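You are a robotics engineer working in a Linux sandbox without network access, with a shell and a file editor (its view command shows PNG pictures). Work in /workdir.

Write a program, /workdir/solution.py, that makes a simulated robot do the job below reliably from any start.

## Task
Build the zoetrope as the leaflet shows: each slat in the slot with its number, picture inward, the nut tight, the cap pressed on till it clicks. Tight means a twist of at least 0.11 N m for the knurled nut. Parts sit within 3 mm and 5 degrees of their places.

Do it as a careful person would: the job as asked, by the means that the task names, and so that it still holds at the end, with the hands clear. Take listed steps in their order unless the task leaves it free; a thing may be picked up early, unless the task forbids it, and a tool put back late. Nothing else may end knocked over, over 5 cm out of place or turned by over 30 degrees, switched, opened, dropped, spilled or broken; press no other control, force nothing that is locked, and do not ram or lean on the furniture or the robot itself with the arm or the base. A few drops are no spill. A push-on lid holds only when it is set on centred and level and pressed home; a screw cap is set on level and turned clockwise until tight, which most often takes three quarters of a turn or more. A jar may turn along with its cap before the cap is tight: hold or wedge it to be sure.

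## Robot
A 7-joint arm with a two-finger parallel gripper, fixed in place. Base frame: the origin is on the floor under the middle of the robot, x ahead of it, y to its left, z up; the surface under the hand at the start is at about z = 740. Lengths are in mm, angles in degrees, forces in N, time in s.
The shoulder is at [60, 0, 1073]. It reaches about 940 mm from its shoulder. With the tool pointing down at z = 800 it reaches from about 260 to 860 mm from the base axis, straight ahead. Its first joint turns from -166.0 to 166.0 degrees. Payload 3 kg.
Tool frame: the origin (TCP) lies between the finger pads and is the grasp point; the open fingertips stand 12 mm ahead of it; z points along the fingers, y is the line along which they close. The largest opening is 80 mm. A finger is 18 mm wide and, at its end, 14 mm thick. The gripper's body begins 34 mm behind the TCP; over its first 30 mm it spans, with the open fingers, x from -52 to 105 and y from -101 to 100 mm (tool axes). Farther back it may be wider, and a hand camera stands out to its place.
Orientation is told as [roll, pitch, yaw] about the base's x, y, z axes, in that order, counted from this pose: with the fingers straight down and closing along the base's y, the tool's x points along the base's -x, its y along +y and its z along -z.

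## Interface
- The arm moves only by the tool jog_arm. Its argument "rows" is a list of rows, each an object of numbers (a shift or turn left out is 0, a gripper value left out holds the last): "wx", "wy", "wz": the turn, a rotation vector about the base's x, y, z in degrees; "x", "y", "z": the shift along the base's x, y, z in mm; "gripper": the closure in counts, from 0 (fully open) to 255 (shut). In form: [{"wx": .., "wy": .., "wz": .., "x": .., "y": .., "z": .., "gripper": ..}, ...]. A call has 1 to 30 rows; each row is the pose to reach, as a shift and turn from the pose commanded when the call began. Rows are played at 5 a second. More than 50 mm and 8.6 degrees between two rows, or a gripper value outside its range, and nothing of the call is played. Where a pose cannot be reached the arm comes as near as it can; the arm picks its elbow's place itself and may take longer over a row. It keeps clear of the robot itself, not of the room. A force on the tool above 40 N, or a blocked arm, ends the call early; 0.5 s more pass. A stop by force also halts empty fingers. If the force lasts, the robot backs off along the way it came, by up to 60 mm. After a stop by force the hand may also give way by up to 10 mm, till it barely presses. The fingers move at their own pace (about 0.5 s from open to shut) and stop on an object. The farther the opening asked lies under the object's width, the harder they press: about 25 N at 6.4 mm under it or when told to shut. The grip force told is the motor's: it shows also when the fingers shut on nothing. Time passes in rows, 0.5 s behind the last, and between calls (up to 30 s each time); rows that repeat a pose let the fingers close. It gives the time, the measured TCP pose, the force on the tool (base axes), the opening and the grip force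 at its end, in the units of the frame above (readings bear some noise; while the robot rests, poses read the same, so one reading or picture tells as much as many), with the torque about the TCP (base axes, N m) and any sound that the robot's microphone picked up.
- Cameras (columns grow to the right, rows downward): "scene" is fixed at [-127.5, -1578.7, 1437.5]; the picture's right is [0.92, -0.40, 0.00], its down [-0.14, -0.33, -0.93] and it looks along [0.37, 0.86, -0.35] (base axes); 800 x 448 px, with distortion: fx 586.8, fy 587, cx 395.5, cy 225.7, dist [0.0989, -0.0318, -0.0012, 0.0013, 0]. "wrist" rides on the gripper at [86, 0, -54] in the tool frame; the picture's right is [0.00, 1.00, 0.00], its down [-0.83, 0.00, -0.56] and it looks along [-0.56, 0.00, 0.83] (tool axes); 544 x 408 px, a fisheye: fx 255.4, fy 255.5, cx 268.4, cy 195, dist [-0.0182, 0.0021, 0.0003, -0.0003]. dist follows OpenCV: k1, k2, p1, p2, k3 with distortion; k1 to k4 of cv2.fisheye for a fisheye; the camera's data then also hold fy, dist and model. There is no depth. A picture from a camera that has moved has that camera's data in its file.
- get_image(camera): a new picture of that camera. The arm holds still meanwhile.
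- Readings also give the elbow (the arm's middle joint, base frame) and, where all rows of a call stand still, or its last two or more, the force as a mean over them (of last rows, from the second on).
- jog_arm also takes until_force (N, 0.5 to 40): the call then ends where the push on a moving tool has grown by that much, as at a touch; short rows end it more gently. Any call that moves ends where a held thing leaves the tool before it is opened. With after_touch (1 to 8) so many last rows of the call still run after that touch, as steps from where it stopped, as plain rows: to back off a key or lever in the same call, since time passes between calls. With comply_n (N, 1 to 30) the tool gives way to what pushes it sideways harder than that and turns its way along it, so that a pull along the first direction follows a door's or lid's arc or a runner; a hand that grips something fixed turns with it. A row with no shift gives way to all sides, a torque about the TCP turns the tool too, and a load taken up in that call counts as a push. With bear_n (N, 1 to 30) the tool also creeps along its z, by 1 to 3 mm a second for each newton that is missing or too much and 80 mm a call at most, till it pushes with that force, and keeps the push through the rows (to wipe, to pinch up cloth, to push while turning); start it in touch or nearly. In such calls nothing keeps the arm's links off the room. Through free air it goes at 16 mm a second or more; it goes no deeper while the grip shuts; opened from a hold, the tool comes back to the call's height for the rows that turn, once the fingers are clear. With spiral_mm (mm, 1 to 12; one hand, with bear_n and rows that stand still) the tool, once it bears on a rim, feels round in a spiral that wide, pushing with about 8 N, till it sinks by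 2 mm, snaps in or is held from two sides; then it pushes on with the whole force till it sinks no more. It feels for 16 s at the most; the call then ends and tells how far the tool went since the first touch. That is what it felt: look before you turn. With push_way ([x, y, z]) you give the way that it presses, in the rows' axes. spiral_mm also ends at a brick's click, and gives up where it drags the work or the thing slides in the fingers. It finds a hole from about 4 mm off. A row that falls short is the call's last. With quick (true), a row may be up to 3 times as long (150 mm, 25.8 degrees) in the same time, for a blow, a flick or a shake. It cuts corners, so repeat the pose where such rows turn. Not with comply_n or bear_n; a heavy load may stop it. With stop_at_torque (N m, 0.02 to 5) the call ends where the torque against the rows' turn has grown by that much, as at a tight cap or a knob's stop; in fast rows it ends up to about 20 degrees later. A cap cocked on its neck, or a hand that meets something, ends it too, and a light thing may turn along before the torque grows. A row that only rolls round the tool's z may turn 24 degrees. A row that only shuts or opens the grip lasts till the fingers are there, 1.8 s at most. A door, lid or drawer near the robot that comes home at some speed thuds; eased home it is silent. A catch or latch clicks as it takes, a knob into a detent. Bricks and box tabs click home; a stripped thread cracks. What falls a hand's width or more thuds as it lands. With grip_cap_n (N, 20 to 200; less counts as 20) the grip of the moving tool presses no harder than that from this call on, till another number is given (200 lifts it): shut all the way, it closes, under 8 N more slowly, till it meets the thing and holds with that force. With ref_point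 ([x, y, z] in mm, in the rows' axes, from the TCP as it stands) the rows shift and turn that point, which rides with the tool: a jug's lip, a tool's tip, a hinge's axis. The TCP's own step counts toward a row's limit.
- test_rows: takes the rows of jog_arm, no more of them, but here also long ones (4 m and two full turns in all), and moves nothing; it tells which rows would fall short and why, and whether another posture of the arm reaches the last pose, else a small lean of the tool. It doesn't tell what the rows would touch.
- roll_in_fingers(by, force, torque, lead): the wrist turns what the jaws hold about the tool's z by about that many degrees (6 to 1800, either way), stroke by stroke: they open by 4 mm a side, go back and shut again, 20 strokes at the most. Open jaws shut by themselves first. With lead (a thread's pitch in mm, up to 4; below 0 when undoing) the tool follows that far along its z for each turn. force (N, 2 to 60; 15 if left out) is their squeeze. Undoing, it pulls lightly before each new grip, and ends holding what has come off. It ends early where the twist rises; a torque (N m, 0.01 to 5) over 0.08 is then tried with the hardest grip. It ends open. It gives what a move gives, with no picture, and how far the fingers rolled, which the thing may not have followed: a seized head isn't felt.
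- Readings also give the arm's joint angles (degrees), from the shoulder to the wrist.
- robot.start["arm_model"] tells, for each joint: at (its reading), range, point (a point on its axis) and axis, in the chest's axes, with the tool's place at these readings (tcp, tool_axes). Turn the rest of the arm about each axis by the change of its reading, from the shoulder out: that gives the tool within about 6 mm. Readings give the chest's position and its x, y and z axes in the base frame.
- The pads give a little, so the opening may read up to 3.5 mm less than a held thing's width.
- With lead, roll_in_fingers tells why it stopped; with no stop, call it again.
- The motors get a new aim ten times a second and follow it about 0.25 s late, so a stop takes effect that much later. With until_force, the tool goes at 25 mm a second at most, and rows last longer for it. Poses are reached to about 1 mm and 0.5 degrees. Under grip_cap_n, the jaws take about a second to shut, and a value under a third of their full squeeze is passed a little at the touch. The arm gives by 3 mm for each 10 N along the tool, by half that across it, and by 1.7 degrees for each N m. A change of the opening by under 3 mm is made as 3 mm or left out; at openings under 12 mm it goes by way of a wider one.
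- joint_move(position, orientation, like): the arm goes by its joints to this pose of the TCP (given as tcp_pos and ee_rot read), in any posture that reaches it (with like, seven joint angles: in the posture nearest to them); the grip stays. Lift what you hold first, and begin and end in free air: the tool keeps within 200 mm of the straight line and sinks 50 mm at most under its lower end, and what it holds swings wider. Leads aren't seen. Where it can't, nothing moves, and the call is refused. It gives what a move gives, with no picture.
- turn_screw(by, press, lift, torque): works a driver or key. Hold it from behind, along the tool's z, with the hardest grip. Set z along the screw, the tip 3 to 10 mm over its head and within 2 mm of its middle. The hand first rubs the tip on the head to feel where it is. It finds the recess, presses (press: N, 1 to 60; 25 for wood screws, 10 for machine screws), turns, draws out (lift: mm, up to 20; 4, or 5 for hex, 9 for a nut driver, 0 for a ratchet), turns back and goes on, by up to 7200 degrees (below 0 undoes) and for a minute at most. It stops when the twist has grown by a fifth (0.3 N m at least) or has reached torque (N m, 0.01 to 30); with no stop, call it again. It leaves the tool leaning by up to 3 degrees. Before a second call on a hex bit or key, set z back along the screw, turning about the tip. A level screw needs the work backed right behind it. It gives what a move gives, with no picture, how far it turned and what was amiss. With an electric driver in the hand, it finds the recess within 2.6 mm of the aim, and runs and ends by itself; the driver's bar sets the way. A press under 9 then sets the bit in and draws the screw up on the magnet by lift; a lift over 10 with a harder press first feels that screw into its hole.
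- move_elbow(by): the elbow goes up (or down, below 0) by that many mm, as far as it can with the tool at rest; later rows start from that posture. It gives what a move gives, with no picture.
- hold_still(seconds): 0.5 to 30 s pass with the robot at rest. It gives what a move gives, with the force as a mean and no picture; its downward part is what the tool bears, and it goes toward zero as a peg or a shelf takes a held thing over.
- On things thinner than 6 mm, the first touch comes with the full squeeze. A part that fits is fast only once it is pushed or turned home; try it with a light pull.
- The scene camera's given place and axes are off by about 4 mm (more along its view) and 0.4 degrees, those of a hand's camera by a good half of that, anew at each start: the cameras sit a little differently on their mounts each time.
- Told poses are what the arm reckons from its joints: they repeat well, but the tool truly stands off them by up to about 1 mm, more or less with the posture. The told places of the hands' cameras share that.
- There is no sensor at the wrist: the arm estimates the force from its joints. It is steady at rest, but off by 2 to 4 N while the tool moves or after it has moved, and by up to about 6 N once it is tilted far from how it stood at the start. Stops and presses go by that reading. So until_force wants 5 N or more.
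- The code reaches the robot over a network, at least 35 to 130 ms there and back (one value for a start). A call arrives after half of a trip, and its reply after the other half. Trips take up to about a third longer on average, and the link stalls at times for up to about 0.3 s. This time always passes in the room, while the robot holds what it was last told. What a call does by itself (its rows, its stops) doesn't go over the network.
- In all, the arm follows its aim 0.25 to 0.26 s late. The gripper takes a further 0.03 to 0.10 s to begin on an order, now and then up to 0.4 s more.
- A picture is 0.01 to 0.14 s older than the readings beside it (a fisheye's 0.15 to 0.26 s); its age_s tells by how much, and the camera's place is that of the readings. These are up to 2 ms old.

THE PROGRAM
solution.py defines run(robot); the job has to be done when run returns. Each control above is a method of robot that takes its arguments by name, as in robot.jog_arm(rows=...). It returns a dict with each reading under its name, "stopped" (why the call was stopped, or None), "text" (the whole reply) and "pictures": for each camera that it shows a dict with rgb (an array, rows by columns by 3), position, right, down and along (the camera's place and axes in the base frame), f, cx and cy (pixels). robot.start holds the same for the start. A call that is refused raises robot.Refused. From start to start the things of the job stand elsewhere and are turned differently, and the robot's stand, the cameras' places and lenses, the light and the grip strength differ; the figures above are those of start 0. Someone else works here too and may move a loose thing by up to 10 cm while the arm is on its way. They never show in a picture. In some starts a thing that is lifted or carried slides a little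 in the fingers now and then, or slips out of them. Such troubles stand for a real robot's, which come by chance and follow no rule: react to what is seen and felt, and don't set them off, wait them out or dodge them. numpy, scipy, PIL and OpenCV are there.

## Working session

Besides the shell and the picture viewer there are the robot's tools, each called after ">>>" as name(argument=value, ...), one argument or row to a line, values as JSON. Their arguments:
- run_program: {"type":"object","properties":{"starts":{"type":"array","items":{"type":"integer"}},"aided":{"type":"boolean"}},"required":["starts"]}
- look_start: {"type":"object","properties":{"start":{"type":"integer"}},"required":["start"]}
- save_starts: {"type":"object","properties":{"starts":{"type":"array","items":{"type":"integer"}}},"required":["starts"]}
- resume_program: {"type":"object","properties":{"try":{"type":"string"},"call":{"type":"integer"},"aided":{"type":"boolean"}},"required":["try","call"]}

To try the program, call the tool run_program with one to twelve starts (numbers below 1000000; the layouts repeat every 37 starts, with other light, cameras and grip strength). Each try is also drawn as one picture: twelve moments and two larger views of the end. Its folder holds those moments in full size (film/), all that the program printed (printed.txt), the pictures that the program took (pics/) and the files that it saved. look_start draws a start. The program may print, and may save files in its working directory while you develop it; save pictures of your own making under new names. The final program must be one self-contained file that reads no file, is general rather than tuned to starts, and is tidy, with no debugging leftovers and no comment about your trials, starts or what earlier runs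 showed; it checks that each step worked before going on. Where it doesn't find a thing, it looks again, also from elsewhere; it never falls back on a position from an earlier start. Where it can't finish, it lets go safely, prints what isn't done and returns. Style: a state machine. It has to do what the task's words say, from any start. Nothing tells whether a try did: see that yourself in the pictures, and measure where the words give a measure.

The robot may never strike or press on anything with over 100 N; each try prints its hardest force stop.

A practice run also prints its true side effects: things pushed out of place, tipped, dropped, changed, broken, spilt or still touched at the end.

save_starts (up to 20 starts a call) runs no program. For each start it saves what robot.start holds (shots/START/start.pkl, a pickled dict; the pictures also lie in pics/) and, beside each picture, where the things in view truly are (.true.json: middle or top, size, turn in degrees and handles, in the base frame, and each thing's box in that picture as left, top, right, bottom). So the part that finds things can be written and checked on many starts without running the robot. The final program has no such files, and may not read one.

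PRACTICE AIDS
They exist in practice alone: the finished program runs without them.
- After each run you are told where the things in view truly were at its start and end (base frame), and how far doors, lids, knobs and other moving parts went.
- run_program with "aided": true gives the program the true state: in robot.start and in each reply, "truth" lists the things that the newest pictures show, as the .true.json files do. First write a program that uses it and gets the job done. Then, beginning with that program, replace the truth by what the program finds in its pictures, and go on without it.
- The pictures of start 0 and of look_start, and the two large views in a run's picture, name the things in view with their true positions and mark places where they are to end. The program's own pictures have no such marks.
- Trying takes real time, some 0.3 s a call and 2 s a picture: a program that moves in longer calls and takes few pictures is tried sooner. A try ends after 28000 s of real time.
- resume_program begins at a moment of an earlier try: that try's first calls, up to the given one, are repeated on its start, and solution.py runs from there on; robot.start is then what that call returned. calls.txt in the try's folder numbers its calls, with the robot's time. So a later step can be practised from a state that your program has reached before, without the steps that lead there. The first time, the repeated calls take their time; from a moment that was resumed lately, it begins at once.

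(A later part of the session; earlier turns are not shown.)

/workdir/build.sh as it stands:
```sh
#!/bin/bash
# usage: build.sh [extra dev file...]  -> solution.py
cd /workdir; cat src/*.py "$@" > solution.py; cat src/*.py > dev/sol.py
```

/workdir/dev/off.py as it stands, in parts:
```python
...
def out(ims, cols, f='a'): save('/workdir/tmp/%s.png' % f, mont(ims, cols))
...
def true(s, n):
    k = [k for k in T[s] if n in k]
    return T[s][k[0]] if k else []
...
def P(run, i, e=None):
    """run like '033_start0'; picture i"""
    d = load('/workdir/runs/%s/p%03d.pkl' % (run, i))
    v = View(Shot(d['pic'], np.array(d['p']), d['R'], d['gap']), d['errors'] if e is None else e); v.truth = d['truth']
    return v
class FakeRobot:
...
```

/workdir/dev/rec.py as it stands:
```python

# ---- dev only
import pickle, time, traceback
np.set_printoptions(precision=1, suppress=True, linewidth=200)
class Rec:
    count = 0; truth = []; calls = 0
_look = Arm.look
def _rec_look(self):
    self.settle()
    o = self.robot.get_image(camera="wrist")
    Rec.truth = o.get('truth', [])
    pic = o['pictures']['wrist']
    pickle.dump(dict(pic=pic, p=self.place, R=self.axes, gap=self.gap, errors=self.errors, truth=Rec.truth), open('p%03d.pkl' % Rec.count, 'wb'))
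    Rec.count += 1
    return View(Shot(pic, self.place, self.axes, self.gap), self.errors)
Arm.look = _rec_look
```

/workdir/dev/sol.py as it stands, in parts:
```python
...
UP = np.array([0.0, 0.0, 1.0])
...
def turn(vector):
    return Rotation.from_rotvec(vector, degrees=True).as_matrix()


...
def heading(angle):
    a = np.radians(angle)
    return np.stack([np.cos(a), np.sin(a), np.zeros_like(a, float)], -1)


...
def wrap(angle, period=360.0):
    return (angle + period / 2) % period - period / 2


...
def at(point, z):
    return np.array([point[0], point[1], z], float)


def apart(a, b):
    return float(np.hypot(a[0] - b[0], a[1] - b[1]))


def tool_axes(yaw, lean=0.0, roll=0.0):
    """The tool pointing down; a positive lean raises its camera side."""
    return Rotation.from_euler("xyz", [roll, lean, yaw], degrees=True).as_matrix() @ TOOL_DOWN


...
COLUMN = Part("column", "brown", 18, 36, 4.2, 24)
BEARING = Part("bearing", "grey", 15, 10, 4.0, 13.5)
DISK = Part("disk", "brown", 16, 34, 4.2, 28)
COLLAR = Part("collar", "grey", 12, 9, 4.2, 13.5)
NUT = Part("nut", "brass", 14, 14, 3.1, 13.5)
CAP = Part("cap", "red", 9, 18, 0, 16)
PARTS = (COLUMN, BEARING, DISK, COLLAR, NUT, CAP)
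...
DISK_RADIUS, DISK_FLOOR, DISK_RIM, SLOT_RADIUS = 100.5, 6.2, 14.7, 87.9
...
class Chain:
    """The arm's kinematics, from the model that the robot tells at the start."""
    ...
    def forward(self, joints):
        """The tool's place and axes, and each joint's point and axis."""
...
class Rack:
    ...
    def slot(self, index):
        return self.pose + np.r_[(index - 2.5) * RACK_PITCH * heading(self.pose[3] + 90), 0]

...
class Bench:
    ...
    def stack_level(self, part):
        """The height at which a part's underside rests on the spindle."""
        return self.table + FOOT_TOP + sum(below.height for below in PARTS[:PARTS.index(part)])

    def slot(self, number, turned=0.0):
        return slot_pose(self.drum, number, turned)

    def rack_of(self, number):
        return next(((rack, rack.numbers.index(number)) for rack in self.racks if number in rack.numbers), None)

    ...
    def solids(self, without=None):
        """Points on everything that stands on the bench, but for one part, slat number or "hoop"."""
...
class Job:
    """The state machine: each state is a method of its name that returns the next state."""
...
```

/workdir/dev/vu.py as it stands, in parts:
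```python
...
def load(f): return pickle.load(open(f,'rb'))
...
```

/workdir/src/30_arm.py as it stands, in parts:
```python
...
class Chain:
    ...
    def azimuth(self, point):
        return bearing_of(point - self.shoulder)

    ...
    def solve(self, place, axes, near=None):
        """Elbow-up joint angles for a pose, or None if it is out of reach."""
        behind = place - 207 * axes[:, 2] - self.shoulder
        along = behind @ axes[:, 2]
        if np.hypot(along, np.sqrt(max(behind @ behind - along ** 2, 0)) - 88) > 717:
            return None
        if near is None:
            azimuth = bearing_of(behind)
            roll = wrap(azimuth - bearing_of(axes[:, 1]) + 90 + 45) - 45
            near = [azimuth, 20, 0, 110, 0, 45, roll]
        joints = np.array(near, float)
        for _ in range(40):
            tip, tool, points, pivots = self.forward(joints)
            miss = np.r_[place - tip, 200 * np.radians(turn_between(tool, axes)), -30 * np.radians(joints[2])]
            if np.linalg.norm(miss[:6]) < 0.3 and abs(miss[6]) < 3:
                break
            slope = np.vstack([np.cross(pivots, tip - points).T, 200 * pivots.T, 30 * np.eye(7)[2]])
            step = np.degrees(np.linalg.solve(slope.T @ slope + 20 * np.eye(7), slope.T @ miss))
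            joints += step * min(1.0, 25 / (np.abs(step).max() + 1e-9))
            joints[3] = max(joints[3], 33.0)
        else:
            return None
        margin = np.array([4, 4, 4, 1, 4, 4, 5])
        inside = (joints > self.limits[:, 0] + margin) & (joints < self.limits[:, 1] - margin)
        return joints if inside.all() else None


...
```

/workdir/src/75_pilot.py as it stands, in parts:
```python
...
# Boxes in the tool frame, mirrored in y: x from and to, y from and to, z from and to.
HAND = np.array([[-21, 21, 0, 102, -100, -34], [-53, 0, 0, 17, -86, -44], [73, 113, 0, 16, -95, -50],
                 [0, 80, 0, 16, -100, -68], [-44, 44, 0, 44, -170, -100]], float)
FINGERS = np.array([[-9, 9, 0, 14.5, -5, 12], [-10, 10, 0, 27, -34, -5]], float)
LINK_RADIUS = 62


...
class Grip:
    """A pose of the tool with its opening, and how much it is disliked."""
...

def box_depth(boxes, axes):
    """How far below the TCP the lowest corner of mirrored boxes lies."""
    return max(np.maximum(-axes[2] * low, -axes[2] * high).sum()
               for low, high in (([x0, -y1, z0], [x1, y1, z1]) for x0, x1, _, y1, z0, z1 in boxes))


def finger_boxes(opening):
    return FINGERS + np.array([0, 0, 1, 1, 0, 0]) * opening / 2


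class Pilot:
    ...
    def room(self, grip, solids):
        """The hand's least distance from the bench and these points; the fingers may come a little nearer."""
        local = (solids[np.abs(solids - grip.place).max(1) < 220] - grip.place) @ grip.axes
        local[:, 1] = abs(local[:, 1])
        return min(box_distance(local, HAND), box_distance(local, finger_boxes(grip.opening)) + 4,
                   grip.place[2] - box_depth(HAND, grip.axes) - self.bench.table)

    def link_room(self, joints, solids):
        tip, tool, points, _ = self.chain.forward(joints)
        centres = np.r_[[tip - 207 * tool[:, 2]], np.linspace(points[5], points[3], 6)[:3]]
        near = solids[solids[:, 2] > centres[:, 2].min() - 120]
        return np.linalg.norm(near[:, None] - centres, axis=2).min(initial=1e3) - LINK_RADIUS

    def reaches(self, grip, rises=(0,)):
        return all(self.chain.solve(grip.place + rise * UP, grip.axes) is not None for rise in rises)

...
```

```bash
cd /workdir && ./build.sh dev/rec.py dev/y2.py && python -c "import ast;ast.parse(open('solution.py').read())" && cat dev/t10.py dev/t9.py dev/t11.py; df -h /workdir | tail -1; du -sh runs data shots
```

```text
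from off import *
for s in map(int, sys.argv[1:]) if len(sys.argv)>1 else range(37):
    f='/workdir/data/%d/bench.pkl' % s
    if not os.path.exists(f): continue
    job = Job(FakeRobot(s)); b = load(f); job.bench = job.pilot.bench = job.scout.bench = b; pl = job.pilot; t0=time.time()
    b.loose = {next(q for q in PARTS if q.name == p.name): v for p, v in b.loose.items()}
    line = '%d' % s
    for part in PARTS:
        p = b.drum[:3] if part is DISK else b.loose[part]
        g = pl.choose(list(part_grips(part, p, b.table)), part, (0, 45))
        if g is None: line += ' %s NONE r%d' % (part.name, apart(p, (60,0)))
        elif not is_upright(g.axes) or pl.room(g, b.solids(part)) < 12: line += ' %s l%d c%d r%d' % (part.name, round(np.degrees(np.arccos(-g.axes[2,2]))), pl.room(g, b.solids(part)), apart(p, (60,0)))
        b.stack.append(part); b.loose.pop(part, None)
        if part is DISK: b.drum[:3] = at(b.foot, b.stack_level(DISK) + DISK_FLOOR)
    gains = [job.easy_slats(a) for a in range(0, 360, 15)]; b.drum[3] += 15 * np.argmax(gains)
    line += ' | first %d' % max(gains)
    for n in range(1, 13):
        st = job.slat_styles(n)
        rack, i = b.rack_of(n)
        if not st: line += ' s%d NONE r%d' % (n, apart(rack.slot(i), (60, 0)))
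        elif st[0][1]: line += ' s%d%s' % (n, st[0])
        if st and not job.slat_style(n, st, b.slot(n)):
            by = max(range(-165, 166, 15), key=lambda by: job.easy_slats(by) - abs(by) / 100); line += ' turn%d@%d' % (by, n); b.drum[3] += by
        rack.numbers[i] = 0; b.seated.add(n)
    line += ' | nopinch %s' % [n for n in range(1, 13) if not pl.choose(list(pinch_grips(b.slot(n))), n, (0, 30))]
    print(line, '%.0fs' % (time.time() - t0), flush=True)
from off import *
for s in map(int, sys.argv[1:]) if len(sys.argv)>1 else range(37):
    vs, t = surv(s); t0 = time.time()
    job = Job(FakeRobot(s)); b = job.bench; b.table = t
    d=np.array(true(s,'disk')[0]['centre']); b.drum = np.r_[at(d, t+6.2), 0]; b.wood = wood_tone(vs, d, t); b.foot = at(true(s,'foot')[0]['centre'], t+8.3)
    job.scout.find_drum(vs, 30)
    try: job.scout.chart(vs)
    except Setback as e: print(s, e); continue
    pickle.dump(b, open('/workdir/data/%d/bench.pkl' % s, 'wb'))
    print(s, [p.name for p in b.loose], '%.1f' % (time.time() - t0))
from off import *
def setup(s):
    job = Job(FakeRobot(s)); b = load('/workdir/data/%d/bench.pkl' % s); job.bench = job.pilot.bench = job.scout.bench = b
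    b.loose = {next(q for q in PARTS if q.name == p.name): v for p, v in b.loose.items()}
    return job, b, job.pilot
def upto(b, part):
    for p in PARTS[:PARTS.index(part)] if part else PARTS:
        b.stack.append(p); b.loose.pop(p, None)
        if p is DISK: b.drum[:3] = at(b.foot, b.stack_level(DISK) + DISK_FLOOR)
if __name__ == '__main__':
  for s, part in [(1,COLLAR),(1,NUT),(3,COLLAR),(24,COLUMN),(24,NUT),(27,BEARING),(29,COLUMN),(27,NUT),(16,NUT),(14,COLLAR),(20,NUT),(24,CAP),(33,BEARING),(34,COLLAR),(3,BEARING)]:
    job, b, pl = setup(s); upto(b, part); p = b.loose[part]; sol = b.solids(part); az = pl.chain.azimuth(p)
    res = []
    for yaw, lean, roll in product(np.arange(0, 360, 7.5), (0, 10, -10, 20, 28, 36, 44, 52, 60), (0,)):
        axes = tool_axes(yaw, lean, roll); o = 2 * part.radius + 16
        g = Grip(at(p, b.table + max(part.grip, box_depth(finger_boxes(o), axes) + 1.5)), axes, o)
        r = pl.room(g, sol)
        if r > 0 and pl.reaches(g): res.append((round(r), int(wrap(yaw - az)), lean, round(pl.link_room(pl.chain.solve(g.place, axes), sol)), pl.reaches(g, (45,))))
    rk = min(b.racks, key=lambda r: apart(r.pose, p)); 
    print(s, part.name, 'r%d' % apart(p, (60, 0)), 'foot %d' % apart(p, b.foot), 'rack d,s', ((p - rk.pose[:3]) @ turn([0,0,rk.pose[3]]))[:2].round(), 'leaf', ((p - b.leaflet[:3]) @ turn([0,0,b.leaflet[3]]))[:2].round(), 'rackrel %d' % wrap(rk.pose[3] - az - 180), len(res), sorted(res, reverse=True)[:4])
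/dev/vda        252G  3.0G   79G   4% /
1.5G	runs
104K	data
92M	shots
```

>>> run_program(
  starts=[0],
  aided=true,
)

```text
start 0: the program ran to its end; ended at 589 s after 316 calls; force stops 0; side effects: zoetrope slat3 is still touched; picture: runs/035_start0/film.png
truly, at the start (base frame, mm): iron foot middle [463.0, 12.0, 809.0], turned 15.0 degrees; wooden column middle [498.0, 369.0, 758.0], turned -89.0 degrees; thrust bearing middle [677.0, 202.0, 745.0], turned 76.0 degrees; slotted drum disk middle [396.0, 229.0, 757.0], turned -88.0 degrees; nylon collar middle [635.0, -464.0, 744.0], turned -85.0 degrees; picture slat middle [554.0, -214.0, 794.0], turned -84.0 degrees; picture slat middle [565.0, 363.0, 794.0], turned -90.0 degrees; picture slat middle [564.0, -317.0, 794.0], turned -84.0 degrees; picture slat middle [565.0, 259.0, 794.0], turned -90.0 degrees; picture slat middle [565.0, 155.0, 794.0], turned -90.0 degrees; picture slat middle [575.0, -421.0, 794.0], turned -84.0 degrees; picture slat middle [565.0, 415.0, 794.0], turned -90.0 degrees; picture slat middle [559.0, -266.0, 794.0], turned -84.0 degrees; picture slat middle [565.0, 207.0, 794.0], turned -90.0 degrees; picture slat middle [570.0, -369.0, 794.0], turned -84.0 degrees; picture slat middle [565.0, 311.0, 794.0], turned -90.0 degrees
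truly, at the end (base frame, mm): iron foot middle [462.0, 13.0, 809.0], turned 13.0 degrees; wooden column middle [462.0, 13.0, 780.0], turned -45.0 degrees; slotted drum disk middle [462.0, 13.0, 825.0], turned -135.0 degrees; nylon collar middle [462.0, 13.0, 846.0], turned -59.0 degrees; picture slat middle [525.0, -49.0, 862.0], turned -135.0 degrees; picture slat middle [485.0, -72.0, 862.0], turned -165.0 degrees; picture slat middle [439.0, -72.0, 880.0], turned 165.0 degrees; picture slat middle [565.0, 259.0, 794.0], turned -90.0 degrees; picture slat middle [565.0, 155.0, 794.0], turned -90.0 degrees; picture slat middle [575.0, -421.0, 794.0], turned -84.0 degrees; picture slat middle [565.0, 415.0, 794.0], turned -90.0 degrees; picture slat middle [558.0, -266.0, 794.0], turned -84.0 degrees; picture slat middle [565.0, 207.0, 794.0], turned -90.0 degrees; picture slat middle [569.0, -369.0, 794.0], turned -84.0 degrees; picture slat middle [565.0, 311.0, 794.0], turned -90.0 degrees; picture slat middle [548.0, -162.0, 794.0], turned -84.0 degrees
SURVEY t=0 p=0
CHOOSE t=94 p=22
FETCH_PART t=94 p=22
THREAD_PART t=127 p=23
   hand column [ 0.5  0.  24. ] gap 35.9 fix [-0.4 -0.   0. ] 0.58 free [-5.3 -0.1  2.4] [-0.3  0.5] 0.96 true [(array([-0.4,  0.2, -1. ]), 0)] foot [463.3  12.6]
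CHOOSE t=146 p=25
FETCH_PART t=146 p=25
THREAD_PART t=160 p=26
   hand bearing [-0.4  0.  14.1] gap 28.9 fix [-0.6  0.2 -0. ] 0.91 free [-1.2  0.1  0.6] [ 0.3 -3.1] 0.87 true [(array([-0.1,  0.4, -0.9]), 0)] foot [463.1  12.4]
CHOOSE t=179 p=28
FETCH_PART t=179 p=28
FETCH_PART t=185 p=29
THREAD_PART t=197 p=30
   hand disk [-0.   0.  28.6] gap 31.7 fix [0.4 0.1 0. ] 0.76 free [-2.2 -0.4  0.8] [-7.2 -7.4] 0.60 true [(array([-0.1, -0.3, -0.3]), 0)] foot [462.9  12.3]
CHOOSE t=220 p=32
FETCH_PART t=220 p=32
THREAD_PART t=233 p=33
   hand collar [ 0.3  0.  13.7] gap 22.6 fix [ 2.2  0.6 -0. ] 0.76 free [-3.8  0.1  4.3] [-1.1  0.5] 0.95 true [(array([-0.1, -0.1,  1.8]), 0)] foot [462.8  12.6]
CHOOSE t=251 p=35
FETCH_PART t=251 p=35
THREAD_PART t=264 p=36
   hand nut [-0.4  0.  13.9] gap 27.0 fix [0.3 0.4 0. ] 0.64 free [-2.4  0.5  1.8] [-1.7 -6.9] 0.70 true [] foot [462.5  12.7]
   touch [462.6  12.5 871.9] aim z 864.2 [0.  1.6 0.7] stopped in row 13: the force on the tool
TIGHTEN_NUT t=276 p=37
twist -0.01999999999999999 [-0.1 -0.1  0.1] [462.3  13.1 865.4]
twist 0.13 [-0.3 -0.2  0.2] [462.4  13.1 865.4]
twist 0.14 [-0.2 -0.5  0.3] [462.4  13.1 865.4]
twist 0.31 [-0.3 -0.6  0.4] [462.6  13.1 865.4]
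CHOOSE t=445 p=38
FETCH_PART t=445 p=38
THREAD_PART t=459 p=39
   hand cap [ 0.2  0.  16.1] gap 16.9 fix [0.3 0.4 0. ] 0.67 free [-2.4  0.   2.6] [ 1.4 -0.4] 0.91 true [] foot [462.   12.9]
PRESS_CAP t=469 p=40
   touch [462.7  13.  885.2] aim z 880.4 [-0.2  2.7  0.5] stopped in row 8: the force on the tool 
cap [463.2  13.4 883.7] [-7.7  4.3 26. ]
CHOOSE t=490 p=41
FETCH_SLAT t=490 p=41
SEAT_SLAT t=506 p=42
   hand 1 (-1, 0) [ 0.2  0.  87.9] gap 4.9 true (array([-0.7,  0.4, -0.7]), 0) drum [462.6  12.7 813.5 -44.9]
CHOOSE t=522 p=43
FETCH_SLAT t=522 p=43
SEAT_SLAT t=539 p=44
   hand 2 (-1, 0) [-0.1  0.  88.5] gap 4.9 true (array([ 0.6,  0.6, -0.7]), 0) drum [462.2  12.6 813.5 -44.9]
CHOOSE t=556 p=45
FETCH_SLAT t=556 p=45
SEAT_SLAT t=574 p=46
FAILED Setback('the drum is not where it was') [439.6 -72.2 920.1] 4.9 p 47
[]
```

```bash
cd /workdir/dev && cat > /tmp/a.py <<'E'
import sys; sys.path.insert(0,'/workdir/dev')
from off import *
out([P('035_start0',i).shot.picture['rgb'] for i in (41,42,44,46)],2)
E
python /tmp/a.py
```

```text
(no output)
```

View /workdir/tmp/a.png

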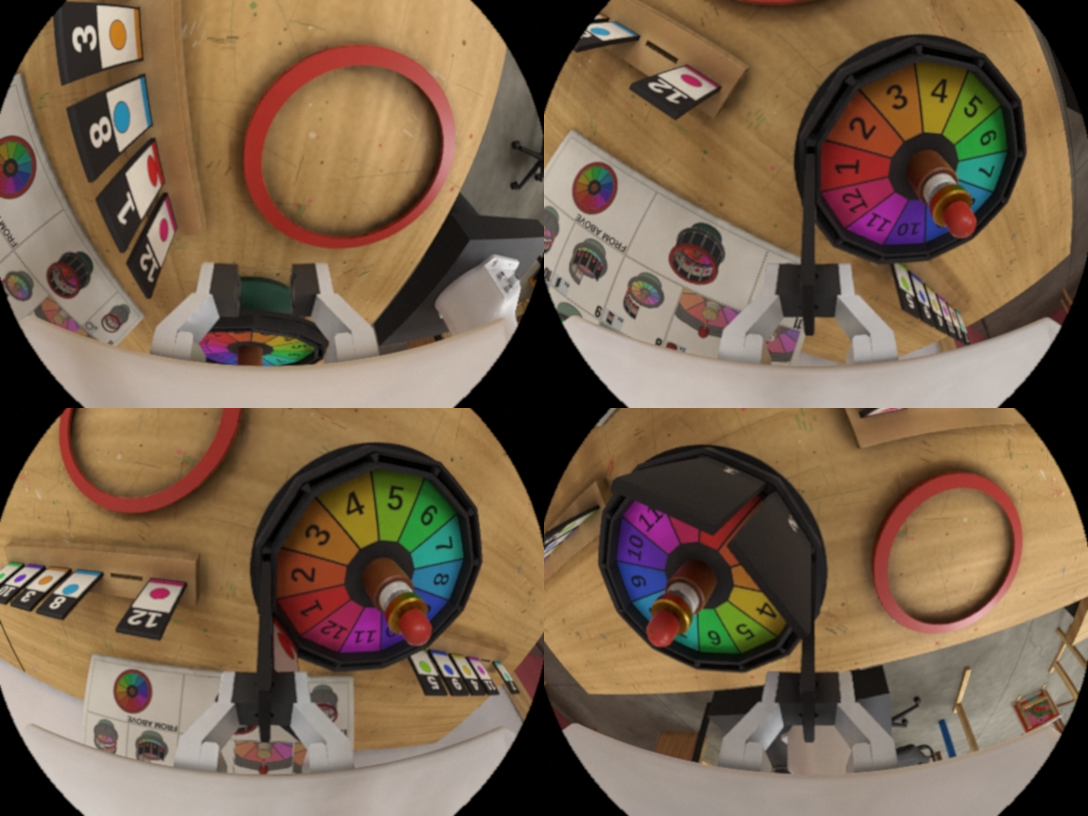

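```bash
cd /workdir && cat dev/y3.py; ls runs/034_start0 runs/034_start0/pics | head -40; cat dev/vu.py; python - <<'E'
import pickle
T=pickle.load(open('/workdir/data/T.pkl','rb'))
for k,v in T[0].items(): print(k, v[:2] if 'slat' not in k else v[:1])
E
```

```text
def run(robot):
    arm = Arm(robot); bench = Bench(); pilot = Pilot(arm, bench)
    p = np.array([150, -720, 1080.])
    for i, (yaw, lean) in enumerate([(72, 0), (-18, 0), (-108, 0), (162, 0), (-108, -50)]):
        pilot.travel(Grip(p if lean == 0 else p + [-30, 0, 50], tool_axes(yaw, lean), 80)); arm.settle()
        pic = robot.get_image(camera='scene')['pictures']['scene']
        pickle.dump(dict(pic=pic, p=arm.place, R=arm.axes, q=arm.joints), open('s%d.pkl' % i, 'wb'))
    for i, (r, z, yaw, lean) in enumerate([(795, 900, 0, 0), (800, 900, 0, 0), (805, 900, 0, 0), (810, 900, 0, 0)]):
        pass
    pilot.travel(Grip(arm.chain.polar(780, -85, 900), tool_axes(-85), 80))
    for r in (795, 800, 805, 810, 820):
        arm.play(arm.rows_to(arm.chain.polar(r, -85, 900), step=5, rest=3)); print(r, apart(arm.place, arm.chain.shoulder), arm.place, arm.reply['ee_rot'], arm.joints, arm.reply['stopped'], arm.reply['text'][-200:] if 'reach' in arm.reply['text'] else '')
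runs/034_start0:
calls.txt
film
film.png
pics
printed.txt
s0.pkl
s1.pkl
s2.pkl
solution.py

runs/034_start0/pics:
000_scene.json
000_scene.png
000_wrist.json
000_wrist.png
006_scene.json
006_scene.png
009_scene.json
009_scene.png
012_scene.json
012_scene.png
import pickle,cv2,numpy as np
def load(f): return pickle.load(open(f,'rb'))
def Kof(p): return np.array([[p['f'],0,p['cx']],[0,p['fy'],p['cy']],[0,0,1.]])
def proj(p,X):
    X=np.asarray(X,float); d=X-p['position']
    x=d@p['right'];y=d@p['down'];z=d@p['along']
    r=np.hypot(x,y)+1e-9; th=np.arctan2(r,z); k=p['dist']
    td=th*(1+k[0]*th**2+k[1]*th**4+k[2]*th**6+k[3]*th**8)
    return np.stack([p['cx']+p['f']*td*x/r,p['cy']+p['fy']*td*y/r],-1)
def ray(p,uv):
    uv=np.asarray(uv,float); x=(uv[...,0]-p['cx'])/p['f']; y=(uv[...,1]-p['cy'])/p['fy']
    td=np.hypot(x,y)+1e-12; th=td.copy(); k=p['dist']
    for _ in range(6): th=td/(1+k[0]*th**2+k[1]*th**4+k[2]*th**6+k[3]*th**8)
    s=np.sin(th)/td
    return (x*s)[...,None]*p['right']+(y*s)[...,None]*p['down']+np.cos(th)[...,None]*p['along']
def onz(p,uv,z):
    d=ray(p,uv); return p['position']+d*((z-p['position'][2])/d[...,2])[...,None]
def plane(p,o,u,v,W,H,interp=cv2.INTER_CUBIC):
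    j,i=np.meshgrid(np.arange(W),np.arange(H))
    X=np.asarray(o,float)+j[...,None]*np.asarray(u,float)+i[...,None]*np.asarray(v,float)
    m=proj(p,X).astype(np.float32)
    return cv2.remap(p['rgb'],m[...,0],m[...,1],interp)
def pin(p,f=700,W=1400,H=1000,flip=True):
    s=-1 if flip else 1
    o=p['position']+p['along']*f-s*p['right']*W/2-s*p['down']*H/2
    return plane(p,o,s*p['right'],s*p['down'],W,H)
def save(f,im,s=1):
    if s!=1: im=cv2.resize(im,None,fx=s,fy=s,interpolation=cv2.INTER_CUBIC)
    cv2.imwrite(f,im[:,:,::-1] if im.ndim==3 else im)
def mont(ims,cols):
    h=max(i.shape[0] for i in ims); w=max(i.shape[1] for i in ims)
    rows=(len(ims)+cols-1)//cols
    M=np.zeros((rows*h,cols*w,3),np.uint8)
    for i,im in enumerate(ims):
        if im.ndim==2: im=np.dstack([im]*3)
        M[i//cols*h:i//cols*h+im.shape[0],i%cols*w:i%cols*w+im.shape[1]]=im
    return M
iron foot [{'name': 'iron foot', 'centre': [463.0, 12.0, 809.0], 'size': [134.0, 134.0, 137.0], 'yaw': 15.0, 'tilt': 0, 'foot_top_z': [740.0, 877.0]}]
wooden column [{'name': 'wooden column', 'centre': [498.0, 369.0, 758.0], 'size': [36.0, 36.0, 36.0], 'yaw': -89.0, 'tilt': 0, 'foot_top_z': [740.0, 776.0]}]
thrust bearing [{'name': 'thrust bearing', 'centre': [677.0, 202.0, 745.0], 'size': [30.0, 30.0, 10.0], 'yaw': 76.0, 'tilt': 0, 'foot_top_z': [740.0, 750.0]}]
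slotted drum disk [{'name': 'slotted drum disk', 'centre': [396.0, 229.0, 757.0], 'size': [201.0, 201.0, 34.0], 'yaw': -88.0, 'tilt': 0, 'foot_top_z': [740.0, 774.0]}]
nylon collar [{'name': 'nylon collar', 'centre': [635.0, -464.0, 744.0], 'size': [24.0, 24.0, 9.0], 'yaw': -85.0, 'tilt': 0, 'foot_top_z': [740.0, 749.0]}]
picture slat [{'name': 'picture slat', 'centre': [554.0, -214.0, 794.0], 'size': [41.0, 5.0, 96.0], 'yaw': -84.0, 'tilt': 0, 'foot_top_z': [746.0, 842.0]}]
```

```bash
cd /workdir && python - <<'E'
import json,glob,collections
c=collections.Counter()
for f in glob.glob('shots/*/pics/*.true.json'):
    d=json.load(open(f))
    d = d if isinstance(d,list) else d.get('things', d)
    for t in d:
        c[t['name']]+=1
        if c[t['name']]==1: print(t)
print(c)
E
cat > /tmp/a.py <<'E'
import sys; sys.path.insert(0,'/workdir/dev')
from off import *
ch = Chain(FakeRobot(0).start)
ims=[]
for i in range(3):
    d=load('/workdir/runs/034_start0/s%d.pkl'%i); p=d['pic']
    tip,tool,pts,ax=ch.forward(d['q'])
    def pr(X):
        X=np.atleast_2d(X); R=np.stack([p['right'],p['down'],p['along']])
        return cv2.projectPoints(((X-p['position'])@R.T).astype(float),np.zeros(3),np.zeros(3),np.array([[p['f'],0,p['cx']],[0,p['fy'],p['cy']],[0,0,1.]]),np.array(p['dist'],float))[0][:,0]
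    c=pr(tip-190*tool[:,2])[0].astype(int); s=4
    x0,y0=c[0]-100,max(c[1]-130,0)
    im=cv2.resize(p['rgb'][y0:y0+280,x0:x0+200],None,fx=s*.75,fy=s*.75,interpolation=cv2.INTER_CUBIC); s=3
    for t in range(-130,131,10):
        q=(pr(pts[5]+t*ax[5])[0]-[x0,y0]+.5)*s
        cv2.circle(im,tuple(q.astype(int)),3 if t%50==0 else 1,(255,0,0) if t>0 else (0,0,255),-1)
    for t in range(0,400,10):
        q=(pr(pts[5]-t*ax[4])[0]-[x0,y0]+.5)*s
        cv2.circle(im,tuple(q.astype(int)),3 if t%50==0 else 1,(0,200,0),-1)
        q=(pr(tip-t*tool[:,2])[0]-[x0,y0]+.5)*s
        cv2.circle(im,tuple(q.astype(int)),3 if t%50==0 else 1,(200,0,200),-1)
    ims.append(im); print(d['q'], ax[5], ax[4], pts[5]-pts[3])
out(ims,3)
E
python /tmp/a.py
```

```text
{'name': 'iron foot', 'centre': [353.0, 324.0, 809.0], 'size': [134.0, 134.0, 137.0], 'yaw': -40.0, 'tilt': 0, 'foot_top_z': [740.0, 877.0], 'box': [142, 34, 259, 150]}
{'name': 'wooden column', 'centre': [195.0, 778.0, 758.0], 'size': [36.0, 36.0, 36.0], 'yaw': -88.0, 'tilt': 0, 'foot_top_z': [740.0, 776.0], 'box': [495, 9, 525, 47]}
{'name': 'thrust bearing', 'centre': [364.0, 786.0, 745.0], 'size': [30.0, 30.0, 10.0], 'yaw': -52.0, 'tilt': 0, 'foot_top_z': [740.0, 750.0], 'box': [491, 117, 509, 141]}
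{'name': 'slotted drum disk', 'centre': [193.0, 495.0, 757.0], 'size': [201.0, 201.0, 34.0], 'yaw': -57.0, 'tilt': 0, 'foot_top_z': [740.0, 774.0], 'box': [258, -89, 473, 75]}
{'name': 'picture slat', 'centre': [648.0, 290.0, 794.0], 'size': [41.0, 5.0, 96.0], 'yaw': -43.0, 'tilt': 0, 'foot_top_z': [746.0, 842.0], 'box': [184, 263, 214, 316]}
{'name': 'nylon collar', 'centre': [324.0, -272.0, 744.0], 'size': [24.0, 24.0, 9.0], 'yaw': 73.0, 'tilt': 0, 'foot_top_z': [740.0, 749.0], 'box': [67, 39, 87, 61]}
{'name': 'rim hoop', 'centre': [442.0, 234.0, 747.0], 'size': [200.0, 200.0, 14.0], 'yaw': 124.0, 'tilt': 0, 'foot_top_z': [740.0, 754.0], 'box': [80, 127, 194, 247]}
Counter({'picture slat': 846, 'iron foot': 74, 'slotted drum disk': 74, 'wooden column': 72, 'nylon collar': 64, 'thrust bearing': 52, 'rim hoop': 2})
[ -82.2   33.7   -1.    69.     0.5   77.2 -155. ] [ 0.99  0.12 -0.  ] [ 0.12 -0.97 -0.22] [  47.52 -389.93   -3.94]
[-81.7  34.1  -1.7  68.3   1.   77.7 -65.6] [0.99 0.12 0.  ] [ 0.11 -0.97 -0.21] [  47.01 -390.01   -1.83]
[-82.5  33.9  -0.6  68.6   0.3  77.5  25. ] [ 0.99  0.12 -0.  ] [ 0.12 -0.97 -0.22] [  47.78 -389.91   -2.58]
```

View /workdir/tmp/a.png

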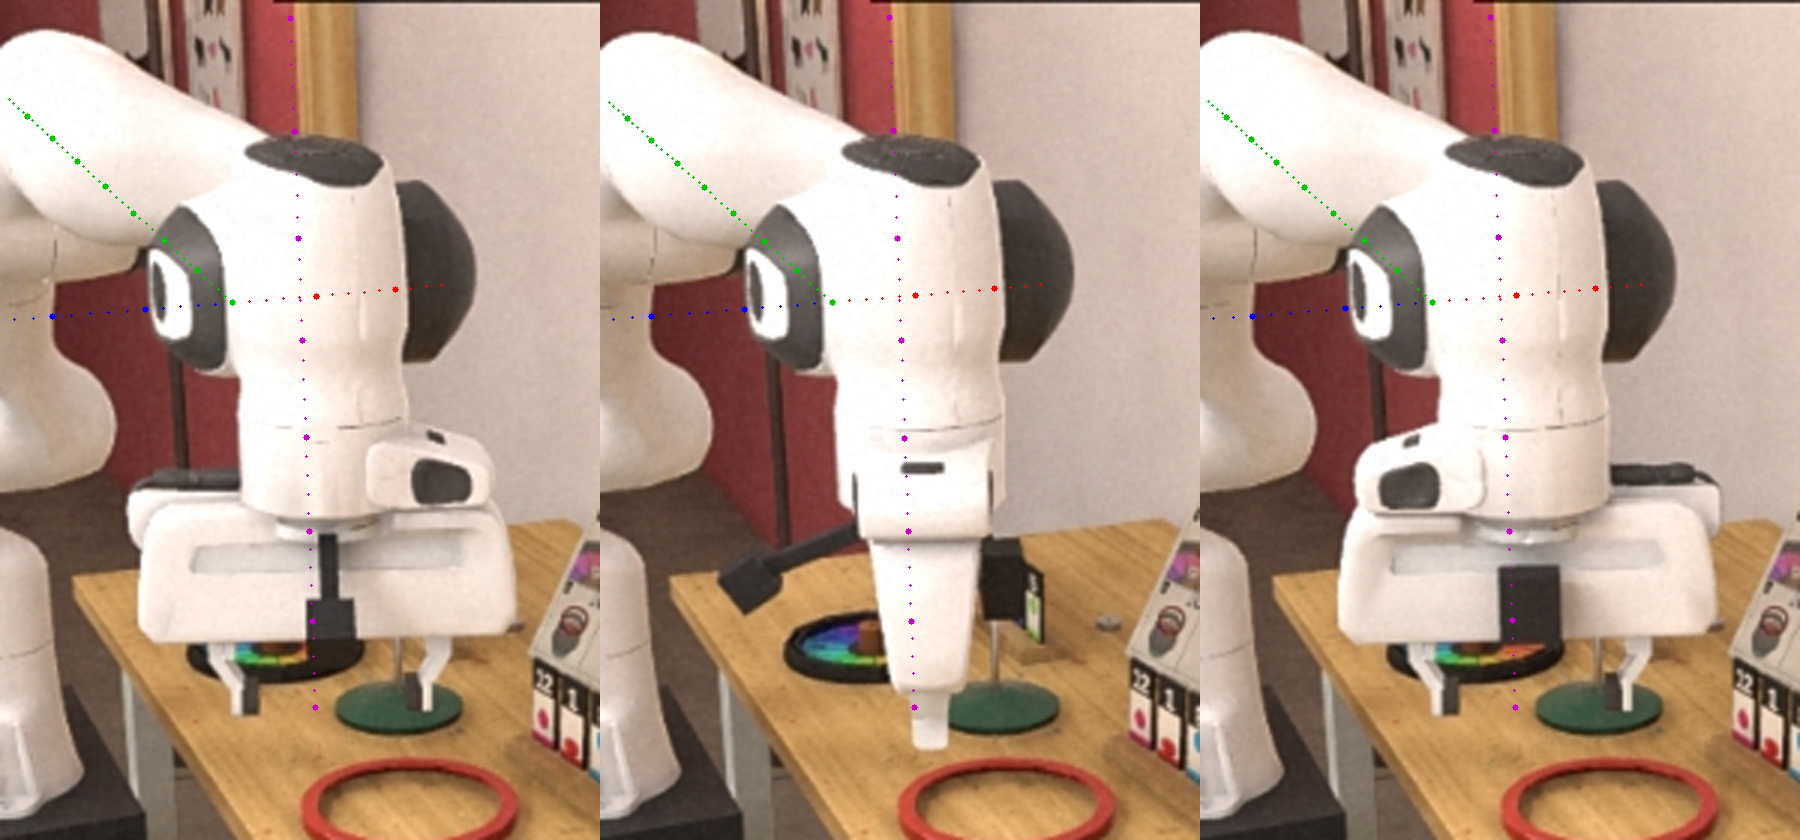

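```bash
cd /workdir && python - <<'E'
import pickle,glob,collections
c=collections.Counter()
for f in glob.glob('data/1/*.pkl')+glob.glob('runs/035_start0/p*.pkl'):
    d=pickle.load(open(f,'rb'))
    if not isinstance(d,dict): continue
    for t in d['truth']:
        c[t['name']]+=1
        if c[t['name']]==1: print(t)
print(c)
E
grep -h "side effects" -r runs/*/printed.txt | head; ls runs/030_start0 | head -8; tail -5 runs/035_start0/calls.txt
```

```text
{'name': 'iron foot', 'centre': [521.0, 531.0, 809.0], 'size': [134.0, 134.0, 137.0], 'yaw': -23.0, 'tilt': 0, 'foot_top_z': [740.0, 877.0]}
{'name': 'wooden column', 'centre': [111.0, 690.0, 758.0], 'size': [36.0, 36.0, 36.0], 'yaw': -171.0, 'tilt': 0, 'foot_top_z': [740.0, 776.0]}
{'name': 'slotted drum disk', 'centre': [250.0, 571.0, 757.0], 'size': [201.0, 201.0, 34.0], 'yaw': -46.0, 'tilt': 0, 'foot_top_z': [740.0, 774.0]}
{'name': 'picture slat', 'centre': [690.0, 385.0, 794.0], 'size': [41.0, 5.0, 96.0], 'yaw': -46.0, 'tilt': 0, 'foot_top_z': [746.0, 842.0]}
{'name': 'rim hoop', 'centre': [574.0, 194.0, 747.0], 'size': [200.0, 200.0, 14.0], 'yaw': 41.0, 'tilt': 0, 'foot_top_z': [740.0, 754.0]}
{'name': 'thrust bearing', 'centre': [144.0, 753.0, 745.0], 'size': [30.0, 30.0, 10.0], 'yaw': 97.0, 'tilt': 0, 'foot_top_z': [740.0, 750.0]}
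{'name': 'nylon collar', 'centre': [572.0, 408.0, 744.0], 'size': [24.0, 24.0, 9.0], 'yaw': -16.0, 'tilt': 0, 'foot_top_z': [740.0, 749.0]}
all.pkl
all0.pkl
c1.pkl
c2.pkl
c3.pkl
c4.pkl
calls.txt
film
312 585.2 s hold_still
313 585.3 s get_image
314 587.9 s hold_still
315 589.0 s hold_still
316 589.1 s get_imageTraceback (most recent call last):
  File "<stdin>", line 4, in <module>
ModuleNotFoundError: No module named 'sol'
```

```bash
cd /workdir && python - <<'E'
import pickle,glob,collections
c=collections.Counter()
for f in glob.glob('data/*/[sc]*.pkl')+glob.glob('runs/035_start0/p*.pkl')+glob.glob('runs/005_start0/*.pkl'):
    try: d=pickle.load(open(f,'rb'))
    except Exception: continue
    if not isinstance(d,dict): continue
    for t in d.get('truth',[]):
        c[t['name']]+=1
        if c[t['name']]==1: print(t)
print(c)
E
```

```text
{'name': 'iron foot', 'centre': [353.0, 324.0, 809.0], 'size': [134.0, 134.0, 137.0], 'yaw': -40.0, 'tilt': 0, 'foot_top_z': [740.0, 877.0]}
{'name': 'wooden column', 'centre': [195.0, 778.0, 758.0], 'size': [36.0, 36.0, 36.0], 'yaw': -88.0, 'tilt': 0, 'foot_top_z': [740.0, 776.0]}
{'name': 'slotted drum disk', 'centre': [193.0, 495.0, 757.0], 'size': [201.0, 201.0, 34.0], 'yaw': -57.0, 'tilt': 0, 'foot_top_z': [740.0, 774.0]}
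{'name': 'nylon collar', 'centre': [872.0, 162.0, 744.0], 'size': [24.0, 24.0, 9.0], 'yaw': -121.0, 'tilt': 0, 'foot_top_z': [740.0, 749.0]}
{'name': 'picture slat', 'centre': [648.0, 290.0, 794.0], 'size': [41.0, 5.0, 96.0], 'yaw': -43.0, 'tilt': 0, 'foot_top_z': [746.0, 842.0]}
{'name': 'rim hoop', 'centre': [512.0, 155.0, 747.0], 'size': [200.0, 200.0, 14.0], 'yaw': -45.0, 'tilt': 0, 'foot_top_z': [740.0, 754.0]}
{'name': 'thrust bearing', 'centre': [364.0, 786.0, 745.0], 'size': [30.0, 30.0, 10.0], 'yaw': -52.0, 'tilt': 0, 'foot_top_z': [740.0, 750.0]}
{'name': 'knurled nut', 'centre': [649.0, 162.0, 747.0], 'size': [28.0, 28.0, 14.0], 'yaw': 122.0, 'tilt': 0, 'foot_top_z': [740.0, 754.0]}
{'name': 'slat holder', 'centre': [183.0, 674.0, 749.0], 'size': [320.0, 56.0, 19.0], 'yaw': -51.0, 'tilt': 0, 'foot_top_z': [740.0, 759.0]}
{'name': 'spindle cap', 'centre': [379.0, -569.0, 749.0], 'size': [18.0, 18.0, 18.0], 'yaw': 110.0, 'tilt': 0, 'foot_top_z': [740.0, 758.0]}
{'name': 'zoetrope leaflet', 'centre': [779.0, 132.0, 873.0], 'size': [420.0, 193.0, 265.0], 'yaw': -102.0, 'tilt': 0, 'foot_top_z': [740.0, 1005.0]}
Counter({'picture slat': 8315, 'iron foot': 737, 'slotted drum disk': 737, 'wooden column': 723, 'thrust bearing': 575, 'nylon collar': 480, 'rim hoop': 98, 'slat holder': 22, 'knurled nut': 5, 'spindle cap': 5, 'zoetrope leaflet': 5})
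```

```bash
cd /workdir && python - <<'E'
import re
f='src/75_pilot.py'; s=open(f).read()
s=s.replace('''HAND = np.array([[-21, 21, 0, 102, -100, -34], [-53, 0, 0, 17, -86, -44], [73, 113, 0, 16, -95, -50],
                 [0, 80, 0, 16, -100, -68], [-44, 44, 0, 44, -170, -100]], float)
FINGERS = np.array([[-9, 9, 0, 14.5, -5, 12], [-10, 10, 0, 27, -34, -5]], float)
LINK_RADIUS = 62
''','''HAND = np.array([[-19, 19, 0, 102, -55, -34], [-25, 25, 0, 102, -100, -55], [-31, 31, 0, 104, -158, -100],
                 [-53, 0, 0, 17, -86, -44], [73, 113, 0, 16, -95, -50], [0, 80, 0, 16, -104, -68]], float)
FINGERS = np.array([[-9, 9, 0, 14.5, -5, 12], [-10, 10, 0, 27, -34, -5]], float)
''')
s=s.replace('''def box_depth(''','''def drum_distance(points, origin, axis, start, end, radius):
    """The least distance of points from a cylinder that reaches from start to end along an axis."""
    along = (points - origin) @ axis
    off = np.linalg.norm(points - origin - along[:, None] * axis, axis=1)
    return np.hypot(np.maximum(off - radius, 0), along - np.clip(along, start, end)).min(initial=1e3)


def box_depth(''').replace('drum_distance','cylinder_distance')
s=s.replace('''        tip, tool, points, _ = self.chain.forward(joints)
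        centres = np.r_[[tip - 207 * tool[:, 2]], np.linspace(points[5], points[3], 6)[:3]]
        near = solids[solids[:, 2] > centres[:, 2].min() - 120]
        return np.linalg.norm(near[:, None] - centres, axis=2).min(initial=1e3) - LINK_RADIUS
''','''        """The least distance of the wrist and the forearm from these points."""
        tip, tool, points, pivots = self.chain.forward(joints)
        wrist = points[5]
        near = solids[solids[:, 2] > min(wrist[2], tip[2] + 100) - 100]
        return min(cylinder_distance(near, tip, tool[:, 2], -290, -105, 45),
                   cylinder_distance(near, wrist, pivots[5], -50, 135, 52),
                   cylinder_distance(near, wrist + 80 * pivots[5], pivots[4], -180, 0, 50),
                   cylinder_distance(near, wrist, pivots[4], -400, -100, 60))
''')
open(f,'w').write(s)
f='src/30_arm.py'; s=open(f).read()
s=s.replace('- 88) > 717','- 88) > 719').replace('max(joints[3], 33.0)','max(joints[3], 31.0)')
open(f,'w').write(s)
E
./build.sh; cat > dev/t11.py <<'E'
from off import *
def setup(s):
    job = Job(FakeRobot(s)); b = load('/workdir/data/%d/bench.pkl' % s); job.bench = job.pilot.bench = job.scout.bench = b
    b.loose = {next(q for q in PARTS if q.name == p.name): v for p, v in b.loose.items()}
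    return job, b, job.pilot
def upto(b, part):
    for p in PARTS[:PARTS.index(part)] if part else PARTS:
        b.stack.append(p); b.loose.pop(p, None)
        if p is DISK: b.drum[:3] = at(b.foot, b.stack_level(DISK) + DISK_FLOOR)
if __name__ == '__main__':
  for s, part in [(1,COLLAR),(1,NUT),(3,COLLAR),(24,COLUMN),(24,NUT),(27,BEARING),(29,COLUMN),(27,NUT),(16,NUT),(14,COLLAR),(20,NUT),(24,CAP),(33,BEARING),(34,COLLAR),(3,BEARING)]:
    job, b, pl = setup(s); p = b.loose[part]; sol = b.solids(part); az = pl.chain.azimuth(p)
    res = []
    for yaw, lean, roll, off in product(np.arange(0, 360, 7.5), (0, 10, -10, -18, 16, 20, 24, 28, 32, 36, 44), (0, 10, -10), (0, 1, -1)):
        axes = tool_axes(yaw, lean, roll); o = 2 * part.radius + 12
        g = Grip(at(p + off * min(6.5, part.height / 2 - 1) * heading(yaw), b.table + max(part.grip, box_depth(finger_boxes(o), axes) + 1.5)), axes, o)
        r = pl.room(g, sol)
        if r > 0 and pl.reaches(g):
            lr = pl.link_room(pl.chain.solve(g.place, axes), sol)
            res.append((round(min(r, lr)), int(wrap(yaw - az)), lean, roll, off, round(r), int(pl.reaches(g, (15,)))))
    rk = min(b.racks, key=lambda r: apart(r.pose, p)); 
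    print(s, part.name, 'r%d' % apart(p, (60, 0)), 'foot %d' % apart(p, b.foot), 'rack d,s', ((p - rk.pose[:3]) @ turn([0,0,rk.pose[3]]))[:2].round(), 'leaf', ((p - b.leaflet[:3]) @ turn([0,0,b.leaflet[3]]))[:2].round(), 'rackrel %d' % wrap(rk.pose[3] - az - 180), len(res), sorted(res, reverse=True)[:2], sorted([r for r in res if r[3]==0], reverse=True)[:2], flush=True)
E
cd dev && python t11.py
```

```text
1 collar r653 foot 133 rack d,s [  68. -176.] leaf [205.  15.] rackrel 5 1511 [(30, 6, -18, 10, -1, 30, 1), (29, 21, -10, -10, -1, 29, 1)] [(29, -60, -10, 0, -1, 29, 1), (28, 14, -18, 0, 0, 28, 1)]
1 nut r795 foot 175 rack d,s [ -72. -149.] leaf [66. 49.] rackrel 6 103 [(12, -7, 0, -10, -1, 12, 1), (8, -15, 0, 0, 0, 8, 1)] [(8, -15, 0, 0, 0, 8, 1), (5, 172, 10, 0, -1, 5, 1)]
3 collar r828 foot 543 rack d,s [-61. 173.] leaf [ 85. 531.] rackrel 35 33 [(8, 168, 16, 10, -1, 8, 1), (8, 26, -18, 10, 0, 8, 1)] [(5, 161, 10, 0, 1, 5, 1), (4, 153, 10, 0, 1, 4, 1)]
24 column r881 foot 508 rack d,s [-151. -194.] leaf [ -42. -436.] rackrel -20 88 [(11, -166, 28, 10, 1, 29, 1), (10, 163, 32, 0, 1, 33, 1)] [(10, 163, 32, 0, 1, 33, 1), (7, 156, 36, 0, 1, 28, 1)]
24 nut r875 foot 349 rack d,s [-102.   43.] leaf [ 16. 308.] rackrel 28 5 [(1, -161, 28, 10, 1, 6, 1), (1, -161, 28, 10, 0, 9, 1)] []
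27 bearing r856 foot 438 rack d,s [-159.   11.] leaf [ -70. -336.] rackrel -22 371 [(22, 165, 20, 0, 1, 22, 1), (22, 135, 20, -10, 1, 27, 1)] [(22, 165, 20, 0, 1, 22, 1), (17, 172, 20, 0, 1, 17, 1)]
29 column r868 foot 417 rack d,s [-92. -99.] leaf [  44. -331.] rackrel -30 20 [(7, 166, 24, -10, 0, 7, 1), (6, 166, 28, -10, -1, 6, 1)] [(1, 166, 24, 0, 1, 1, 1), (0, 159, 32, 0, -1, 0, 1)]
27 nut r709 foot 330 rack d,s [-88. -54.] leaf [ 70. 147.] rackrel 18 419 [(19, 28, 32, -10, -1, 19, 1), (18, 36, 32, -10, -1, 18, 1)] [(16, -166, 16, 0, -1, 16, 1), (14, 36, 28, 0, 0, 14, 1)]
16 nut r799 foot 564 rack d,s [-38. 199.] leaf [ 87. 520.] rackrel 47 275 [(22, -64, 16, 10, 1, 22, 1), (19, 145, 10, 10, -1, 19, 1)] [(16, 137, 0, 0, 1, 16, 1), (16, -42, 0, 0, -1, 16, 1)]
14 collar r673 foot 151 rack d,s [ -71. -222.] leaf [56. 91.] rackrel 4 1251 [(33, 2, 0, 0, -1, 33, 1), (32, 10, 0, 10, -1, 32, 1)] [(33, 2, 0, 0, -1, 33, 1), (32, 10, 0, 0, -1, 32, 1)]
20 nut r394 foot 125 rack d,s [ 305. -136.] leaf [384. -31.] rackrel -7 3350 [(46, -13, 0, 0, -1, 46, 1), (44, -6, -10, 0, 0, 44, 1)] [(46, -13, 0, 0, -1, 46, 1), (44, -6, -10, 0, 0, 44, 1)]
24 cap r514 foot 139 rack d,s [ 198. -165.] leaf [312.  94.] rackrel 23 3788 [(49, 96, 0, 0, 0, 49, 1), (49, -83, 0, 0, 0, 49, 1)] [(49, 96, 0, 0, 0, 49, 1), (49, -83, 0, 0, 0, 49, 1)]
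33 bearing r814 foot 430 rack d,s [-116.  -31.] leaf [ -19. -264.] rackrel -22 244 [(22, 134, 20, 10, 1, 22, 1), (19, 141, 24, 10, 1, 19, 1)] [(13, 134, 10, 0, 1, 13, 1), (12, 134, 20, 0, 0, 12, 1)]
34 collar r405 foot 161 rack d,s [219. 268.] leaf [361.  27.] rackrel -8 3994 [(48, 29, 0, 0, 1, 48, 1), (48, 29, 0, 0, 0, 48, 1)] [(48, 29, 0, 0, 1, 48, 1), (48, 29, 0, 0, 0, 48, 1)]
3 bearing r842 foot 460 rack d,s [-164. -118.] leaf [ -55. -262.] rackrel -23 71 [(12, -68, -18, 10, -1, 12, 1), (10, -68, -18, 10, 0, 10, 1)] [(7, 126, 28, 0, 1, 10, 1), (4, 133, 28, 0, 1, 4, 1)]
```

```bash
cd /workdir/dev && cat > t12.py <<'E'
from t11 import *
for s in range(37):
    if not os.path.exists('/workdir/data/%d/bench.pkl' % s): continue
    job, b, pl = setup(s); upto(b, None); line = ''
    for n in range(1, 13):
        rack, i = b.rack_of(n); pose = rack.slot(i); sol = b.solids(n); res = []
        for lean in sorted((0, 8, -8, 16, -16, 22, -22, 28, -28, 34, 40, 46), key=abs):
            for side, off, h in product((1, -1), (0, 10, -10), (8, 3)):
                g = Grip(pose[:3] + (96 - h) * UP + off * heading(pose[3] + 90), tool_axes(pose[3] + 90 * side, lean), 20)
                r = pl.room(g, sol)
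                if r > 0 and pl.reaches(g):
                    res.append((round(min(r, pl.link_room(pl.chain.solve(g.place, g.axes), sol))), side, lean, off, h))
            if res and max(res)[0] > 8: break
        if not res or max(res)[0] <= 8 or max(res)[2]:
            line += ' s%d r%d rel%d %s' % (n, apart(pose, (60, 0)), wrap(pose[3] - pl.chain.azimuth(pose[:3]) - 180), max(res, default=None))
            if n in (12, 5): line += ' drum%s' % ((b.foot - pose[:3]) @ turn([0, 0, pose[3]]))[:2].round()
        rack.numbers[i] = 0; b.seated.add(n)
    print(s, 'foot r%d' % apart(b.foot, (60, 0)), line, flush=True)
E
python t12.py
```

```text
0 foot r403 
1 foot r702  s2 r825 rel-21 (16, 1, 16, 10, 3) s7 r846 rel-24 (3, 1, 46, 0, 3)
2 foot r422 
3 foot r438 
5 foot r530 
6 foot r512  s12 r656 rel12 None drum[136. -51.]
7 foot r677 
8 foot r524 
10 foot r467 
11 foot r475  s12 r638 rel10 (2, 1, 46, 10, 3) drum[157. -50.]
12 foot r449 
13 foot r500 
14 foot r567 
15 foot r463 
16 foot r323 
17 foot r444 
18 foot r588  s5 r645 rel-25 (10, -1, 22, -10, 3) drum[  8. 151.] s9 r669 rel-29 (57, 1, 8, -10, 3)
19 foot r482  s2 r822 rel-27 (17, 1, 8, 10, 8) s7 r847 rel-30 (13, 1, 28, 10, 3) s12 r656 rel0 (10, 1, 28, 10, 8) drum[177. -58.]
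20 foot r516  s12 r697 rel-3 (10, 1, 16, 10, 8) drum[189. -53.]
22 foot r523 
23 foot r434 
24 foot r593  s6 r835 rel36 (25, -1, 16, 0, 3)
26 foot r428 
27 foot r449 
28 foot r354 
29 foot r508 
30 foot r405 
31 foot r436 
32 foot r568  s6 r861 rel35 (7, -1, 34, -10, 3) s10 r832 rel32 (70, -1, 16, 0, 3)
33 foot r441 
34 foot r564 
35 foot r560  s6 r835 rel34 (16, -1, 16, -10, 3) s12 r721 rel16 (9, 1, 22, 10, 8) drum[145. -84.]
```

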